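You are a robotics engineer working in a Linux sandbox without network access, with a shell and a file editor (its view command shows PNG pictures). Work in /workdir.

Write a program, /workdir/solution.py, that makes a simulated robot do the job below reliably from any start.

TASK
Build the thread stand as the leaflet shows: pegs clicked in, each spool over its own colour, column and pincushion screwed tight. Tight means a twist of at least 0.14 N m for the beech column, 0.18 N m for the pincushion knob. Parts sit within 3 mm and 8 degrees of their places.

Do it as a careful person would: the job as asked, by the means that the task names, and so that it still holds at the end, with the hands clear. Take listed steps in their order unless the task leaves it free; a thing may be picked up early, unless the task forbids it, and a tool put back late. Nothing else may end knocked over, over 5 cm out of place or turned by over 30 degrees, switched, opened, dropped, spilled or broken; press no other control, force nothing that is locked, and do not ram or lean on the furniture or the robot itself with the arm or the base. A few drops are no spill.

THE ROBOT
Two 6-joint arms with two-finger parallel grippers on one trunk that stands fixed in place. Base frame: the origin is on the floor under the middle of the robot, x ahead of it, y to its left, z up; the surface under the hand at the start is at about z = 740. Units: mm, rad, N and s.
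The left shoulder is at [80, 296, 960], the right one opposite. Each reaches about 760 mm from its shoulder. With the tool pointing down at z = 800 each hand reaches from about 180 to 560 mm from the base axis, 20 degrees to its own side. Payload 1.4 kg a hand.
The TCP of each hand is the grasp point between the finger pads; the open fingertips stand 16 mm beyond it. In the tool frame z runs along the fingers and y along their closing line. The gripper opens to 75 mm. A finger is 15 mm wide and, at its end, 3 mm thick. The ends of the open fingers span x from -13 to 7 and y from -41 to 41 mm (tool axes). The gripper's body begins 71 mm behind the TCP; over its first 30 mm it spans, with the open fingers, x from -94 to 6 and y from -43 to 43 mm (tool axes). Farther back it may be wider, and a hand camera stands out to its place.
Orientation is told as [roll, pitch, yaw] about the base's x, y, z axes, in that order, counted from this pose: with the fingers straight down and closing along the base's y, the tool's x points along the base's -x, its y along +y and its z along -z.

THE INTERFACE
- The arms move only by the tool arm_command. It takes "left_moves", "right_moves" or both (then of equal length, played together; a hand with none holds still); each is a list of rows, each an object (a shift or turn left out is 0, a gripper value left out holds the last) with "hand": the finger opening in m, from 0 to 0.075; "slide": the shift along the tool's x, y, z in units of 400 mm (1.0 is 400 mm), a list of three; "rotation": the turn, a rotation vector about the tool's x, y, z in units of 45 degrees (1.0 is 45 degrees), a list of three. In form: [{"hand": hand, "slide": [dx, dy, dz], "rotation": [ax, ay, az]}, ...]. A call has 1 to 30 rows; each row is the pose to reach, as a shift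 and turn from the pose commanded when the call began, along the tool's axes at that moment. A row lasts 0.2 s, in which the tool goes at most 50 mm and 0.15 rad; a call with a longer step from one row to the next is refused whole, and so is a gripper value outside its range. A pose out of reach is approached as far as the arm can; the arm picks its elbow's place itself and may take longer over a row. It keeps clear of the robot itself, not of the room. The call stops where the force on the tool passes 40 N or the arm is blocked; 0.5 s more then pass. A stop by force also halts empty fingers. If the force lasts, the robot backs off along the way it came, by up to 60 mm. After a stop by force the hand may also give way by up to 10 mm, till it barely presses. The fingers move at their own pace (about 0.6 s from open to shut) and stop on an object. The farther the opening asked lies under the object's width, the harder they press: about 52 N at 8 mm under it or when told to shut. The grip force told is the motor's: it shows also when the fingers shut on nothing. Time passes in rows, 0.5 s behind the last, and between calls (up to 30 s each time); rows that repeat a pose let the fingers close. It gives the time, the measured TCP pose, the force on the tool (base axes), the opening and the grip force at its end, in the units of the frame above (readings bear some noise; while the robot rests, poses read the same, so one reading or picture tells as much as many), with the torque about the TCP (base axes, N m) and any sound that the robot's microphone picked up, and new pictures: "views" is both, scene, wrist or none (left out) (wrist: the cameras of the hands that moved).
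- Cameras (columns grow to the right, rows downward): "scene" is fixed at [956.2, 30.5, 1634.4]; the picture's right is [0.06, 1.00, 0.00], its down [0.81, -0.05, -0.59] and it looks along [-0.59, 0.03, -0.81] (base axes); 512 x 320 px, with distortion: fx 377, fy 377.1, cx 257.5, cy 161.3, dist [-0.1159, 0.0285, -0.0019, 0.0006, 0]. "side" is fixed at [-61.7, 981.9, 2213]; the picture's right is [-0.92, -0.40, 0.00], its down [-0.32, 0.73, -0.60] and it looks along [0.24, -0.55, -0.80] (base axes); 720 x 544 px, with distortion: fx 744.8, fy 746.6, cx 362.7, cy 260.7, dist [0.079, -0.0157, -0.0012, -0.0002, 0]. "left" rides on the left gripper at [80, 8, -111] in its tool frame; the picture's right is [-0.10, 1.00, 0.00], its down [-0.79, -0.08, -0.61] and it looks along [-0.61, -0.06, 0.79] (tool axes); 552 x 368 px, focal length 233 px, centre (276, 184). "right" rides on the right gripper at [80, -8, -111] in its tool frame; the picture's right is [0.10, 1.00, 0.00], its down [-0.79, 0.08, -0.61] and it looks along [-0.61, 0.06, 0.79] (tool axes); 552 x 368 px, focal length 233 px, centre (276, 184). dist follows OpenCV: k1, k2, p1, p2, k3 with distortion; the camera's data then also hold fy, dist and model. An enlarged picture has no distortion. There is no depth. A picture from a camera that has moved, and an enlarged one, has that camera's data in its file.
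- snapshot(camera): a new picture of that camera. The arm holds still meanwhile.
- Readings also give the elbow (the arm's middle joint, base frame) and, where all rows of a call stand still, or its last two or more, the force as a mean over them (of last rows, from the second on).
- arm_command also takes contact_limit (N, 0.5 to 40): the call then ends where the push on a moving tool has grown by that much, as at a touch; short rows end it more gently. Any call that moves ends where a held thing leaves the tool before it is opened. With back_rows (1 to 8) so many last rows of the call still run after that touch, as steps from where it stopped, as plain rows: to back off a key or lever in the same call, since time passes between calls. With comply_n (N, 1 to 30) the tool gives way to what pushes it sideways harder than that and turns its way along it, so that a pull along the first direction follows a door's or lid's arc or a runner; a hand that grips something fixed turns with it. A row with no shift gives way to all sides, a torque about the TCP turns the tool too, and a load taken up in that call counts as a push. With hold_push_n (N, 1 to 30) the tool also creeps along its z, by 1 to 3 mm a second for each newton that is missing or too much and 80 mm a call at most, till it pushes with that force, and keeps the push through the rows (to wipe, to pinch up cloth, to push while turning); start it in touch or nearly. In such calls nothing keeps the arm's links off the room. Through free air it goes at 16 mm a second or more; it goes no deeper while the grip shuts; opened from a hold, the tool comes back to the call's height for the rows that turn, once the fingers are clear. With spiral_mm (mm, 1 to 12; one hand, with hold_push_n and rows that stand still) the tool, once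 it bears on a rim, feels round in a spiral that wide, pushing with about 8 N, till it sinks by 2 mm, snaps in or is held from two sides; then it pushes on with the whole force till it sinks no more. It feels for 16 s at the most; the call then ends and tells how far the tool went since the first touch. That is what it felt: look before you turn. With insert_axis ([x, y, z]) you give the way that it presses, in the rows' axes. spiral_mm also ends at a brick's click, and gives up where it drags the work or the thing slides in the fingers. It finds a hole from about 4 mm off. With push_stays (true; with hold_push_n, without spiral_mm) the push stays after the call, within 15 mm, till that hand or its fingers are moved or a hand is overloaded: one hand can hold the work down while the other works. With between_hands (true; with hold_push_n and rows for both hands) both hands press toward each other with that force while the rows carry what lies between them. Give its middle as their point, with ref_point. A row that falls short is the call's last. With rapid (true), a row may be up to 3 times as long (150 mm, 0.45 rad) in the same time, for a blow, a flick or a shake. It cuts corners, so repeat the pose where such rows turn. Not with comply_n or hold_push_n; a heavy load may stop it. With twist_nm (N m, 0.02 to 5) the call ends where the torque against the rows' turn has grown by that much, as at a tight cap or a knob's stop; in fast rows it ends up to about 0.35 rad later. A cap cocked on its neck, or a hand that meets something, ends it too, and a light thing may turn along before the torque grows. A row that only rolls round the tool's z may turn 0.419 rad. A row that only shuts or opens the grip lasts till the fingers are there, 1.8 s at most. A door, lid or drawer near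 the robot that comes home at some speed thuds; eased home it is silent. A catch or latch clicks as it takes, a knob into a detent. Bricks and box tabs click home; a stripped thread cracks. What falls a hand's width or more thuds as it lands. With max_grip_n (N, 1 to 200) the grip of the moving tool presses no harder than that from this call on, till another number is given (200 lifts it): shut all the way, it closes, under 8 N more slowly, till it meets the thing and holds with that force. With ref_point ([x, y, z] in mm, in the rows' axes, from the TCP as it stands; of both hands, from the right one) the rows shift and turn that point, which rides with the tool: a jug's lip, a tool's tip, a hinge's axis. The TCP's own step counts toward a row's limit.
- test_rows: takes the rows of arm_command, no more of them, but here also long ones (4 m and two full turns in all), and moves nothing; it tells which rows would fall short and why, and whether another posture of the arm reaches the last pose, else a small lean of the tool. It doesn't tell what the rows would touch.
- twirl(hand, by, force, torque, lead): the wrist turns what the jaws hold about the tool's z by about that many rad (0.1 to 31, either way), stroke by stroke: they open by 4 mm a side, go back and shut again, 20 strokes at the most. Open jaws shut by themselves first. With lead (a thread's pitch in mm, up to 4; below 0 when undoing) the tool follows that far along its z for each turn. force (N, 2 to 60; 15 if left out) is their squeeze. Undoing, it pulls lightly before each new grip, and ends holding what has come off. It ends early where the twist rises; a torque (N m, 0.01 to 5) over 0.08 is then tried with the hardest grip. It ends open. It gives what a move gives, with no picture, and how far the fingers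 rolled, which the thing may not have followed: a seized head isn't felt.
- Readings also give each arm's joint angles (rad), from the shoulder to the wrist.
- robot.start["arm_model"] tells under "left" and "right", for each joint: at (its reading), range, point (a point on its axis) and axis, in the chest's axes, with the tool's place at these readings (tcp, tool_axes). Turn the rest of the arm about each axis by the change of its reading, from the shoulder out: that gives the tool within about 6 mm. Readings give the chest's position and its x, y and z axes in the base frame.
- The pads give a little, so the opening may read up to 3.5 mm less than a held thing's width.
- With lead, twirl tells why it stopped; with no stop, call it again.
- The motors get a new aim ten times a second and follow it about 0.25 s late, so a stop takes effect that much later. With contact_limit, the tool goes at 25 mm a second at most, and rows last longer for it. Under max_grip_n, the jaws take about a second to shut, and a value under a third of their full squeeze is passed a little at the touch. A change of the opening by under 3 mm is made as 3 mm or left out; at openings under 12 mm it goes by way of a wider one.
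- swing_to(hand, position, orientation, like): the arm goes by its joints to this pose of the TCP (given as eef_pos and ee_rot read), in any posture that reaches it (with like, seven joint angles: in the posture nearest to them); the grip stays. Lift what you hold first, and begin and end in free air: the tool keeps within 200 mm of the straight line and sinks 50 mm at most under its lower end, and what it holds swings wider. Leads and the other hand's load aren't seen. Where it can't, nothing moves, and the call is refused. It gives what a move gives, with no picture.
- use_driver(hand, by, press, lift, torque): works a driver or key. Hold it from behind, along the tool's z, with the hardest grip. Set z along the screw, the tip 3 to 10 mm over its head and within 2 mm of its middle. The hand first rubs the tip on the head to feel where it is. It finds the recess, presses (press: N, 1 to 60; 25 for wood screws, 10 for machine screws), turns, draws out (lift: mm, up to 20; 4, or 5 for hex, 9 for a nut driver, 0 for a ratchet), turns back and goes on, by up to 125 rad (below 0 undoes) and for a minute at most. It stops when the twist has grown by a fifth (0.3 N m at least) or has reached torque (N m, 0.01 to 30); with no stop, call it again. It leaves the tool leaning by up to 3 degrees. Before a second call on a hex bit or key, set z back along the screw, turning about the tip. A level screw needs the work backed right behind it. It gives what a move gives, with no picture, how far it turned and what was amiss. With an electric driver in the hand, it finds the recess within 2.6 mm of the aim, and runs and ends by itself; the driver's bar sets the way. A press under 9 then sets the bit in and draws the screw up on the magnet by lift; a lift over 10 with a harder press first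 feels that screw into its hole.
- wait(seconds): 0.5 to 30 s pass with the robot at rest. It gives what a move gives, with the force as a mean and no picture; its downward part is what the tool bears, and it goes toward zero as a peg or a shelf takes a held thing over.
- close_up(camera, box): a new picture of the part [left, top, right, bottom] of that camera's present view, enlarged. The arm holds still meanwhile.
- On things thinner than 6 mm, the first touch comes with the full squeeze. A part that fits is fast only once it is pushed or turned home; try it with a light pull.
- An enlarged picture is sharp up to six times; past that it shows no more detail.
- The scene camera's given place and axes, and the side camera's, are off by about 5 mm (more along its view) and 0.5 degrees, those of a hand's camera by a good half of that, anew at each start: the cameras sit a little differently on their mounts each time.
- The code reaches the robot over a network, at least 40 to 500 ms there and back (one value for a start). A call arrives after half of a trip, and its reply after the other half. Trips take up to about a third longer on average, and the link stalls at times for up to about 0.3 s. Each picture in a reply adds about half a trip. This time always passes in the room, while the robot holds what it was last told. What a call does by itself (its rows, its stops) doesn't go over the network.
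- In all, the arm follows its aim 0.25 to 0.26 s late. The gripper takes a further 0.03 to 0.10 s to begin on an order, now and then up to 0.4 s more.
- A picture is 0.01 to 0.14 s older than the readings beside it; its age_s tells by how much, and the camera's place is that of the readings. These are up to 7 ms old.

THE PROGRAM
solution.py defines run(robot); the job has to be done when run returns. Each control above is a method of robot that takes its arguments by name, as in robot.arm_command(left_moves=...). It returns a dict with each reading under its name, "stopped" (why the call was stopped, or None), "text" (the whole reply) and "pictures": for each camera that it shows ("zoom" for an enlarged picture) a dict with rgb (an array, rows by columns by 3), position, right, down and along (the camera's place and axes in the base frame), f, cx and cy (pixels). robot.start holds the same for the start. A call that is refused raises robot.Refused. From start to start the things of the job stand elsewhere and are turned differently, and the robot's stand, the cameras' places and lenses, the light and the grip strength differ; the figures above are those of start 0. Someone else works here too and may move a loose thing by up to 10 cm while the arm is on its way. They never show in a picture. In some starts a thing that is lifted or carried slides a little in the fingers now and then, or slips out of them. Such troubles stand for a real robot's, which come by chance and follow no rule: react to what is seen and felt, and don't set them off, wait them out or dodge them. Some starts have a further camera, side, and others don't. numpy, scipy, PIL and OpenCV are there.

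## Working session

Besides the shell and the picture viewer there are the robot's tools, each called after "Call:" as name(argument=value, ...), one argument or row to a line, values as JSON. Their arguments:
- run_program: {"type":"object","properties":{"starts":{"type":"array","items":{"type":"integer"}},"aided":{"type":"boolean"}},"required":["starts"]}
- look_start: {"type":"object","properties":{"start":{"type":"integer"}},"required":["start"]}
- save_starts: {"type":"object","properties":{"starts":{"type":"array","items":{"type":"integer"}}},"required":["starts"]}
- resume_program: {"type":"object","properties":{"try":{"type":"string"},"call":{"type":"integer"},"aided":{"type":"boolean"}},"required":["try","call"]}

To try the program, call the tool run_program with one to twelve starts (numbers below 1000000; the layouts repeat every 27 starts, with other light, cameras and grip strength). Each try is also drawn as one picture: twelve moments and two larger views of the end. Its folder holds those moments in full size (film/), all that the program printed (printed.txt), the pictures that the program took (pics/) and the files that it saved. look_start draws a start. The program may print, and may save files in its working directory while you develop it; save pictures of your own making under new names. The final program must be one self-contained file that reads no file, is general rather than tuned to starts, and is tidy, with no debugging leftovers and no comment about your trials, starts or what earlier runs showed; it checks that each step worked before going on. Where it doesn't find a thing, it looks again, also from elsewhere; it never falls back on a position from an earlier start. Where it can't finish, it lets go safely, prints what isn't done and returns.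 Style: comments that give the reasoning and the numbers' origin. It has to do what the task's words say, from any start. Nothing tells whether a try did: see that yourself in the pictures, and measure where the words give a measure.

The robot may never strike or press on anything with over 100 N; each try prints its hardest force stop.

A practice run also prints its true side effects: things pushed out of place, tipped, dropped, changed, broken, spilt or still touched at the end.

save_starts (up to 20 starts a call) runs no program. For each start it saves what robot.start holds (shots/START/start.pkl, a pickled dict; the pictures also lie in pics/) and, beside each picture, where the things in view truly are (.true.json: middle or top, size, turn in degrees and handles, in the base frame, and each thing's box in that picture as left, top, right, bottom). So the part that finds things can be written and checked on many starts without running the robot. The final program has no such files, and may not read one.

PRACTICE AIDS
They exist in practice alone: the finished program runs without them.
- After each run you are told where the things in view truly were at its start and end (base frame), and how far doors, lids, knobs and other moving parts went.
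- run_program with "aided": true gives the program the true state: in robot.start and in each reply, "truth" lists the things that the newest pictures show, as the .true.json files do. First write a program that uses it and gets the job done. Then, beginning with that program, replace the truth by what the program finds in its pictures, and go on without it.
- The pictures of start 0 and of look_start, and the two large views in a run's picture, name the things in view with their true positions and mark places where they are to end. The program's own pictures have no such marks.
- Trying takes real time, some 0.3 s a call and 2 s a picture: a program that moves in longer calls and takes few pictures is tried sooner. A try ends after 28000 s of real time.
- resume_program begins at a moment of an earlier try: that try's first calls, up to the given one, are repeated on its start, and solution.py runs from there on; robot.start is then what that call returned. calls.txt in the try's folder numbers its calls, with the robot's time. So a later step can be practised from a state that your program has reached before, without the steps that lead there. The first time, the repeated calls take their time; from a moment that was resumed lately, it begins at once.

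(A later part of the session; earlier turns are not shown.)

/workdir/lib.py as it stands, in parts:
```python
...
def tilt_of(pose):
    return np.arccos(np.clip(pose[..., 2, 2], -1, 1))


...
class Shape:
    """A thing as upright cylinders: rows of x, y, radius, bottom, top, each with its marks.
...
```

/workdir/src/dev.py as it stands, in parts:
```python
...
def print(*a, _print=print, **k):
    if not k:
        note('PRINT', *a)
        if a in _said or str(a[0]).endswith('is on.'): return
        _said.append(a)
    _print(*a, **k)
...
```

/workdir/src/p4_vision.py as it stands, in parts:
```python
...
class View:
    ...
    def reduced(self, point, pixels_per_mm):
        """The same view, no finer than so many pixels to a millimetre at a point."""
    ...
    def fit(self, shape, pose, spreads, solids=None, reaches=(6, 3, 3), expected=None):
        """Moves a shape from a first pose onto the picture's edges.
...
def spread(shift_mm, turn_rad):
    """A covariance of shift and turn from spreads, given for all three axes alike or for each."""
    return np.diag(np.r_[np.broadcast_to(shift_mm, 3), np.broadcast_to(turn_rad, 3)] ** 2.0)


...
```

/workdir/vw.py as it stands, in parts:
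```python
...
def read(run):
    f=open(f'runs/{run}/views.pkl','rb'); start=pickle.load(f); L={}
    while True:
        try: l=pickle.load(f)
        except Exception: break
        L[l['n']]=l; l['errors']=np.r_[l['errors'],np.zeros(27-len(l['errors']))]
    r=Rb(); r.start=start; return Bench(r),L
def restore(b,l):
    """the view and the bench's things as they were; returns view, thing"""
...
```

```bash
cd /workdir && grep -n "DROP\|hunted\|SETBACK" runs/031_start30/notes.txt | head -12 | cut -c1-170; awk '/PLAN peg/{c++} c>=6' runs/031_start30/notes.txt | cut -c1-150 | head -40
```

```text
39:hunted white spool [ 389.9 -336.4  744.4] 8.537736462515939e-07 T(395 -329 764 y-7 t0)
42:hunted bobbin [ 659.1 -186.5  749.4] 31.496108495933854 T(658 -179 754 y154 t31)
171:DROP peg [460.6  88.9 812.3] call 270 t=636 real 1263
173:SETBACK dropped on purpose call 272 t=639 real 1267
195:hunted peg [ 183.  -260.6  754. ] 93.70236315266457 T(452 132 747 y170 t96)
197:SETBACK the peg has turned up elsewhere call 358 t=894 real 1615
330:SETBACK the fingers didn't get the peg call 524 t=1189 real 2049
363:hunted peg [189.5 587.1 754.7] 94.39688693309142 T(452 132 747 y170 t96)
365:SETBACK the peg has turned up elsewhere call 653 t=1584 real 2589
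380:hunted peg [168.7 617.7 753.1] 91.85966475399222 T(452 132 747 y170 t96)
382:SETBACK the peg has turned up elsewhere call 681 t=1657 real 2668
388:SETBACK the peg can't be taken as planned call 689 t=1672 real 2684
PLAN peg call 508 t=1146 real 2013 []
stop over peg right 1.2217304763960306 [ 216.5 -260.9  743.9] True
     #154 spot peg sup 0.68 cov 0.66 [ -9.1 -16.3  -0.1] [ 0.  -0.6  0.2] T(470 -53 798 y-151 t0)
     #155 spot peg sup 0.72 cov 0.76 [ -7.2 -14.8  -0. ] [-0.  -0.6 -0.2] T(470 -53 798 y-151 t0)
     #156 spot peg sup 0.73 cov 0.80 [ -6.3 -13.6   3. ] [-0.  -0.7 -0. ] T(470 -53 798 y-151 t0)
     #157 spot peg sup 0.56 cov 1.00 [-7.8  5.5  1.9] [ 0.  -0.5  1. ] T(470 -53 798 y-151 t0)
   down [-1.8 -0.9 -0.7] [-0.1  0.  -0.4]
     #158 spot peg sup 0.57 cov 1.00 [-0.5 -3.1 -1.2] [ 0.  -3.4 -0.7] T(470 -53 798 y-151 t0)
   aimed [-0.8 -0.  -1.4] [-1.   3.5  0.6]
   shut peg 0.0
PRINT Setback: the fingers didn't get the peg.
SETBACK the fingers didn't get the peg call 524 t=1189 real 2049
PLAN peg call 525 t=1193 real 2053 [(np.float64(13.1), 'right', 60)]
     #159 spot peg sup 0.57 cov 0.55 [  8.3 -19.5   0.2] [-0.   3.3  0.8] T(470 -53 798 y-151 t0)
     #160 spot peg sup 0.81 cov 0.47 [ 10.9 -12.7   0.3] [-0.   1.6 -0.7] T(470 -53 798 y-151 t0)
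     #161 spot peg sup 0.32 cov 0.65 [14.3 17.8  2.4] [-0.4 -3.7 -6.2] T(470 -53 798 y-151 t0)
PRINT The peg isn't where it was expected; looking for it.
     #173 confirm peg sup 0.33 cov 1.00 [25.8 -2.4 -9.2] [-18.4 -65.2 -25.2] T(436 12 798 y168 t0)
     #174 confirm peg sup 0.30 cov 1.00 [32.5 -3.3 -7.8] [-19.1 -70.1 -25.5] T(436 12 798 y168 t0)
     #175 confirm peg sup 0.34 cov 1.00 [13.1  5.8  1.3] [ 0.3 -3.7 -1.6] T(470 -53 798 y-151 t0)
     #176 confirm peg sup 0.43 cov 1.00 [-26.4  22.8  -0.7] [-5.1  4.9 90.2] T(470 -53 798 y-151 t0)
     #177 confirm peg sup 0.28 cov 1.00 [12.9 -1.4  0.1] [ 0.1  0.1 -1.2] T(542 -41 798 y-158 t0)
     #178 confirm peg sup 0.11 cov 1.00 [-1.   3.4  0.5] [ 0.4  0.2 13.9] T(542 -41 798 y-158 t0)
     #188 confirm peg sup 0.32 cov 1.00 [  0.7 -24.8  -0.5] [-20.6  18.7  88.7] T(436 12 798 y168 t0)
     #189 confirm peg sup 0.28 cov 1.00 [-3.7 -1.  -2.6] [ 12.8  21.1 -59.2] T(436 12 798 y168 t0)
     #190 confirm peg sup 0.31 cov 1.00 [-11.5   8.4  -3. ] [-3.3 23.4 14.8] T(452 132 747 y170 t96)
     #191 confirm peg sup 0.35 cov 1.00 [-37.4   4.4   7.6] [-0.8 95.7  0.9] T(452 132 747 y170 t96)
     #192 confirm peg sup 0.33 cov 1.00 [ 15.  -21.3  -9.6] [-45.8  28.3 -51.2] T(452 132 747 y170 t96)
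     #193 confirm peg sup 0.32 cov 1.00 [-4.1  1.9  0.8] [-2.7  0.1 -1.5] T(452 132 747 y170 t96)
     #194 confirm peg sup 0.36 cov 1.00 [  4.3 -78.7  -0.5] [  -1.3    7.5 -165.4] T(452 132 747 y170 t96)
     #195 confirm peg sup 0.39 cov 1.00 [  4.5 -76.7  -1.1] [  -0.9    6.5 -166.8] T(452 132 747 y170 t96)
     #196 confirm peg sup 0.27 cov 1.00 [-6.3 -0.2 -0.1] [-1.8 -0.   0.3] T(452 132 747 y170 t96)
     #197 confirm peg sup 0.22 cov 1.00 [ 6.2  2.8 -0.3] [-2.7 -0.2  1.2] T(452 132 747 y170 t96)
     #207 confirm peg sup 0.51 cov 1.00 [  0.5 -25.5  -0.3] [-41.9  32.7  98.3] T(452 132 747 y170 t96)
     #208 spot peg sup 0.28 cov 1.00 [12.4  9.  -1.2] [-3.8 -3.   1. ] T(452 132 747 y170 t96)
     #209 confirm peg sup 0.37 cov 1.00 [ 0.6 47.2 -1.8] [  0.8   3.7 135.9] T(452 132 747 y170 t96)
     #210 spot peg sup 0.24 cov 1.00 [-4.3  4.9  0.1] [-1.7  0.6 -1.1] T(452 132 747 y170 t96)
     #211 confirm peg sup 0.53 cov 1.00 [-4.4 59.8 11.6] [ 11.4 -66.3 152.6] T(452 132 747 y170 t96)
     #212 confirm peg sup 0.44 cov 1.00 [ 4.  31.5 -0.6] [ 43.7  34.4 -97.6] T(452 132 747 y170 t96)
     #213 confirm peg sup 0.34 cov 1.00 [-13.2   4.5  -3.1] [-3.   0.5 -0. ] T(452 132 747 y170 t96)
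```

```bash
cd /workdir && sed -n '174,196p' runs/031_start30/notes.txt | cut -c1-130; sed -n '386,500p' runs/031_start30/notes.txt | grep -v "confirm" | cut -c1-150 | head -50; grep -A22 "DROP" runs/031_start28/notes.txt | cut -c1-130 | head -12
```

```text
PRINT The peg isn't where it was expected; looking for it.
     #65 confirm peg sup 0.32 cov 1.00 [-29.6   2.6   7.4] [  0.7 100.5  -1.8] T(452 132 747 y170 t96)
     #66 confirm peg sup 0.36 cov 1.00 [-47.5  -1.1   7.3] [-1.5 95.5  0.6] T(452 132 747 y170 t96)
     #67 confirm peg sup 0.35 cov 1.00 [-8.7  4.1  0.1] [-0.2  2.8 -2. ] T(452 132 747 y170 t96)
     #68 confirm peg sup 0.35 cov 1.00 [ 3.3  0.8 -1.1] [ 0.1 -4.5  2.5] T(452 132 747 y170 t96)
     #70 confirm peg sup 0.22 cov 1.00 [ 23.  -28.1  -7.8] [-39.   38.3 -85.1] T(452 132 747 y170 t96)
     #71 confirm peg sup 0.19 cov 1.00 [ 23.6 -44.1  -8.6] [-40.8  36.9 -91. ] T(452 132 747 y170 t96)
     #81 confirm peg sup 0.28 cov 1.00 [18.8 21.6  0.2] [  66.7   10.9 -139.5] T(407 401 780 y-92 t0)
     #82 confirm peg sup 0.35 cov 1.00 [ 9.1 -3.5 -1.6] [ 13.1  15.8 -74.5] T(407 401 780 y-92 t0)
     #83 confirm peg sup 0.33 cov 1.00 [18.2 18.9  8.4] [109.4  44.7 -94.6] T(407 401 780 y-92 t0)
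     #84 confirm peg sup 0.24 cov 1.00 [ 8.2 29.1  0.7] [  58.4   19.1 -126.5] T(407 401 780 y-92 t0)
     #85 confirm peg sup 0.34 cov 1.00 [22.9 -1.9 -1.4] [-69.3   3.5 152.9] T(452 132 747 y170 t96)
     #86 confirm peg sup 0.31 cov 1.00 [-30.6  -6.8   7.3] [-0.2 96.3  0.3] T(452 132 747 y170 t96)
     #87 confirm peg sup 0.33 cov 1.00 [ 22.3 -33.4  -8.6] [-46.5  25.1 -60.1] T(485 359 780 y-92 t0)
     #88 confirm peg sup 0.35 cov 1.00 [-14.9  -2.2  -1.4] [ 1.9  0.  34. ] T(485 359 780 y-92 t0)
     #89 confirm peg sup 0.32 cov 1.00 [-12.2 -78.2  -0.5] [  -0.1   12.4 -178.8] T(485 359 780 y-92 t0)
     #90 confirm peg sup 0.14 cov 1.00 [  4.4 -74.4   1. ] [  -0.     5.9 -179.5] T(485 359 780 y-92 t0)
     #91 confirm peg sup 0.37 cov 1.00 [ -6.8 -80.4   0.7] [  -1.2    7.5 -164.7] T(485 359 780 y-92 t0)
     #92 confirm peg sup 0.34 cov 1.00 [ 26.6 -31.9  -7.2] [-41.   39.2 -86.6] T(485 359 780 y-92 t0)
     #102 confirm peg sup 0.49 cov 1.00 [-22.8 -11.1   7.4] [ 0.  93.8 -0. ] T(452 132 747 y170 t96)
     #103 spot peg sup 0.41 cov 1.00 [ 7.  -7.3 -0.4] [-0.   0.4 -1.1] T(452 132 747 y170 t96)
hunted peg [ 183.  -260.6  754. ] 93.70236315266457 T(452 132 747 y170 t96)
PRINT Setback: the peg has turned up elsewhere.
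     #232 spot peg sup 0.74 cov 0.49 [ 5.7 15.9 -0.1] [0.1 2.8 0.6] T(452 132 747 y170 t96)
PRINT Setback: the peg can't be taken as planned.
SETBACK the peg can't be taken as planned call 689 t=1672 real 2684
PLAN peg call 690 t=1678 real 2689 []
stop over peg left 1.3962634015954636 [606.3 390.7 743.4] True
     #233 spot peg sup 0.33 cov 0.46 [21.  16.   0.1] [0.2 1.3 2.6] T(452 132 747 y170 t96)
PRINT The peg isn't where it was expected; looking for it.
     #239 spot peg sup 0.04 cov 1.00 [-1.   1.1 -0.3] [0.  2.1 1. ] T(452 132 747 y170 t96)
     #259 spot peg sup 0.11 cov 1.00 [-7.6  3.9  0.8] [-0.1  5.8  2.1] T(452 132 747 y170 t96)
     #262 spot peg sup 0.55 cov 1.00 [ 1.1  0.9 -0.9] [-0.3 -0.2  0.2] T(452 132 747 y170 t96)
hunted peg [466.  101.9 749.9] 95.19890424153634 T(452 132 747 y170 t96)
PRINT Setback: the peg has turned up elsewhere.
SETBACK the peg has turned up elsewhere call 752 t=1867 real 2939
PLAN peg call 754 t=1871 real 2942 []
stop over peg left -1.2217304763960306 [606.3 390.7 743.4] True
     #263 spot peg sup 0.79 cov 1.00 [-0.4 -1.4  0.4] [-0.9 -0.5 -0.5] T(452 132 747 y170 t96)
   down [-2.9  0.2  1.7] [0.6 0.7 0.3]
     #264 spot peg sup 0.74 cov 1.00 [-0.8  0.6  0.2] [ 0.4  0.2 -0. ] T(452 132 747 y170 t96)
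   aimed [-2.1 -1.3  1.5] [0.1 0.4 0.2]
   shut peg 6.5
     #265 held peg sup 0.60 cov 0.41 [-2.1 -0.1  0.3] [ 0.6 -0.7 -0.2] T(449 132 772 y-162 t95)
     #266 spot peg sup 0.80 cov 0.92 [-4.1  3.8 -7.1] [ 0.7 -4.8 -3. ] T(603 398 751 y-94 t96)
PLAN peg call 773 t=1910 real 3004 []
stop over peg left -1.2217304763960306 [601.9 398.7 744.5] True
     #267 spot peg sup 0.76 cov 1.00 [ 0.3  0.7 -1.1] [ 0.1 -0.5 -0.1] T(603 398 751 y-94 t96)
   down [ 0.4 -2.2  2.1] [-0.1  0.4  0. ]
     #268 spot peg sup 0.72 cov 1.00 [-0.2 -2.4  0.5] [-0.   0.3 -0.1] T(603 398 751 y-94 t96)
   aimed [0.6 0.2 1.4] [-0.1  0.1  0.1]
   shut peg 12.4
PRINT Setback: the fingers didn't get the peg.
SETBACK the fingers didn't get the peg call 781 t=1923 real 3027
PLAN peg call 782 t=1928 real 3032 []
stop over peg left -1.2217304763960306 [602.  397.1 743.9] True
     #269 spot peg sup 0.74 cov 1.00 [ 0.3  4.2 -0.7] [-0.1 -0.2  1. ] T(603 400 751 y-93 t96)
   down [-0.9 -2.9  2.1] [-0.2  0.1 -0.2]
     #270 spot peg sup 0.76 cov 1.00 [-1.5 -0.1  0.6] [-0.1  0.5  0. ] T(603 400 751 y-93 t96)
   aimed [ 0.4 -0.8  1.4] [ 0.7 -0.4  0.1]
   shut peg 12.2
PRINT Setback: the fingers didn't get the peg.
SETBACK the fingers didn't get the peg call 790 t=1942 real 3053
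PLAN peg call 791 t=1947 real 3058 []
stop over peg left -1.2217304763960306 [600.9 400.5 743.9] True
     #271 spot peg sup 0.78 cov 1.00 [ 1.   2.4 -0.4] [ 0.  -0.6  0.9] T(602 402 751 y-92 t96)
   down [-0.5 -2.7  1.9] [-0.3  0.1 -0.2]
     #272 spot peg sup 0.72 cov 0.97 [-1.3  0.4  0.2] [-0.1  0.5  0.1] T(602 402 751 y-92 t96)
   aimed [0.6 0.3 1.4] [ 0.8 -0.3  0.2]
   shut peg 12.4
PRINT Setback: the fingers didn't get the peg.
SETBACK the fingers didn't get the peg call 799 t=1961 real 3078
PLAN peg call 800 t=1966 real 3083 []
DROP peg [430.3 237.8 781.1] call 263 t=569 real 959
PRINT Setback: dropped on purpose.
SETBACK dropped on purpose call 266 t=573 real 966
PRINT The peg isn't where it was expected; looking for it.
     #74 confirm peg sup 0.73 cov 0.56 [11.9  4.4 -3.8] [ 0.5  0.6 -1.1] T(408 323 780 y-88 t0)
      new slots peg True
     #75 spot peg sup 0.69 cov 0.58 [-0.5 -0.1 -0.6] [0.1 0.1 0. ] T(408 323 780 y-88 t0)
     #76 confirm peg sup 0.15 cov 1.00 [-7.7 10.6 -0.1] [2.3 0.6 0.5] T(487 370 780 y-88 t0)
     #77 confirm peg sup 0.23 cov 1.00 [19.7  1.5 -6.6] [-47.   12.3 -57.4] T(487 370 780 y-88 t0)
     #78 confirm peg sup 0.17 cov 1.00 [10.7 10.9  0.1] [ 2.9  0.8 -0.1] T(487 370 780 y-88 t0)
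     #79 confirm peg sup 0.27 cov 1.00 [-12.5   3.6  -8. ] [-42.7 -17.2  15. ] T(487 370 780 y-88 t0)
     #81 confirm peg sup 0.30 cov 1.00 [-20.3  19.6  -8.9] [-5.2 49.8 17.9] T(406 408 780 y-88 t0)
```

```bash
cd /workdir && cat > k10.py <<'EOF'
from vw import *
COLLAR = Shape((4, 0, 11.1, "s"), (8.92, 11.1, 18.7, "bfs"), (4, 18.7, 64, ""), (2.43, 64, 67.2, "tf"))
C2 = Shape((4, 0, 11.1, ""), (8.92, 11.1, 18.7, "bfs"), (4, 18.7, 64, ""))
b, L = read('031_start30')
for l in L.values():
    if l['kind'] == 'peg' and l['tag'] in ('confirm', 'spot') and l['support'] > 0.4:
        v, t = restore(b, l); v = v.reduced(l['pose'][:3, 3], 4.5)
        r = [v.fit(c, l['pose'], spread(0.01, 0.0001), None, (3,)) for c in (COLLAR, C2)]
        print(l['n'], l['tag'], l['pose'][:3, 3].round(), round(np.degrees(tilt_of(l['pose']))), '%.2f' % l['support'], ['%.2f %.2f' % (x.support, x.coverage) for x in r])
EOF
python3 k10.py; python3 vw.py 031_start30 64 69 102 261 268 265
```

```text
60 spot [397. 231. 750.] 0 0.62 ['0.41 1.00', '0.45 1.00']
61 spot [397. 229. 748.] 0 0.64 ['0.51 1.00', '0.47 1.00']
62 spot [395. 232. 747.] 1 0.73 ['0.55 1.00', '0.55 1.00']
102 confirm [ 176. -253.  754.] 93 0.49 ['0.51 1.00', '0.72 1.00']
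103 spot [ 183. -261.  754.] 94 0.41 ['0.33 1.00', '0.39 1.00']
104 spot [485. 359. 747.] 1 0.77 ['0.66 1.00', '0.68 1.00']
105 spot [485. 359. 748.] 1 0.80 ['0.61 1.00', '0.69 1.00']
116 spot [404. 315. 747.] 0 0.75 ['0.63 1.00', '0.59 1.00']
117 spot [403. 316. 747.] 1 0.78 ['0.58 1.00', '0.57 1.00']
134 spot [406. 402. 746.] 0 0.73 ['0.68 1.00', '0.70 1.00']
135 spot [406. 402. 747.] 1 0.83 ['0.65 1.00', '0.63 1.00']
144 spot [481. 268. 746.] 0 0.63 ['0.55 1.00', '0.54 1.00']
145 spot [481. 268. 746.] 0 0.68 ['0.54 1.00', '0.49 1.00']
154 spot [ 174. -277.  754.] 93 0.68 ['0.72 0.86', '0.83 1.00']
155 spot [ 167. -292.  754.] 92 0.72 ['0.72 0.83', '0.80 1.00']
156 spot [ 160. -305.  757.] 92 0.73 ['0.71 0.89', '0.78 1.00']
157 spot [ 153. -300.  759.] 91 0.56 ['0.62 1.00', '0.75 1.00']
158 spot [ 152. -303.  758.] 88 0.57 ['0.60 1.00', '0.80 1.00']
159 spot [ 160. -322.  758.] 91 0.57 ['0.59 0.84', '0.70 0.97']
160 spot [ 171. -335.  758.] 93 0.81 ['0.66 0.86', '0.81 1.00']
176 confirm [ 326. -642.  754.] 92 0.43 ['0.33 1.00', '0.47 1.00']
207 confirm [277. 231. 746.] 46 0.51 ['0.37 1.00', '0.20 1.00']
211 confirm [273. 290. 758.] 94 0.53 ['0.37 1.00', '0.34 1.00']
212 confirm [278. 376. 747.] 48 0.44 ['0.34 1.00', '0.23 1.00']
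214 confirm [186. 589. 755.] 95 0.58 ['0.61 1.00', '0.75 1.00']
217 spot [190. 587. 755.] 94 0.49 ['0.47 1.00', '0.61 1.00']
225 confirm [232. 598. 744.] 22 0.42 ['0.39 1.00', '0.32 1.00']
226 confirm [179. 621. 753.] 93 0.58 ['0.62 1.00', '0.77 1.00']
229 spot [169. 618. 753.] 92 0.46 ['0.45 1.00', '0.62 1.00']
230 spot [180. 628. 754.] 91 0.63 ['0.57 0.93', '0.71 0.88']
231 spot [188. 608. 754.] 91 0.58 ['0.40 0.79', '0.47 0.91']
232 spot [194. 624. 754.] 94 0.74 ['0.67 0.85', '0.78 1.00']
238 confirm [308. 507. 753.] 91 0.54 ['0.50 1.00', '0.71 1.00']
240 confirm [273. 545. 753.] 94 0.71 ['0.33 1.00', '0.43 1.00']
245 confirm [252. 635. 743.] 21 0.43 ['0.40 1.00', '0.36 1.00']
258 confirm [305. 466. 752.] 94 0.46 ['0.48 1.00', '0.67 1.00']
260 confirm [281. 486. 745.] 22 0.43 ['0.31 1.00', '0.26 1.00']
261 confirm [465. 101. 751.] 95 0.69 ['0.56 1.00', '0.64 1.00']
262 spot [466. 102. 750.] 95 0.55 ['0.45 1.00', '0.45 1.00']
263 spot [466. 100. 750.] 96 0.79 ['0.75 1.00', '0.64 1.00']
264 spot [465. 101. 750.] 96 0.74 ['0.71 1.00', '0.67 1.00']
266 spot [635. 403. 755.] 96 0.80 ['0.68 0.88', '0.58 0.80']
267 spot [635. 404. 754.] 96 0.76 ['0.57 1.00', '0.64 1.00']
268 spot [635. 401. 755.] 96 0.72 ['0.69 1.00', '0.71 1.00']
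269 spot [635. 405. 754.] 96 0.74 ['0.52 1.00', '0.59 1.00']
270 spot [634. 405. 755.] 95 0.76 ['0.69 1.00', '0.70 1.00']
271 spot [635. 408. 754.] 96 0.78 ['0.66 1.00', '0.71 1.00']
272 spot [634. 408. 754.] 96 0.72 ['0.67 0.95', '0.67 0.93']
273 spot [635. 410. 754.] 96 0.76 ['0.56 1.00', '0.61 1.00']
274 spot [634. 410. 755.] 96 0.73 ['0.64 0.82', '0.62 0.76']
275 spot [635. 412. 755.] 96 0.73 ['0.58 0.95', '0.62 0.92']
276 spot [634. 413. 754.] 96 0.70 ['0.68 1.00', '0.73 1.00']
277 spot [635. 414. 754.] 97 0.68 ['0.50 1.00', '0.49 1.00']
278 spot [633. 414. 754.] 96 0.67 ['0.62 0.92', '0.66 0.89']
279 spot [634. 414. 754.] 96 0.77 ['0.67 0.93', '0.63 0.88']
280 spot [633. 415. 754.] 96 0.70 ['0.66 1.00', '0.67 1.00']
281 spot [634. 417. 754.] 97 0.72 ['0.52 0.90', '0.60 0.85']
282 spot [632. 417. 754.] 95 0.69 ['0.63 0.82', '0.64 0.76']
(368, 552, 3)
```

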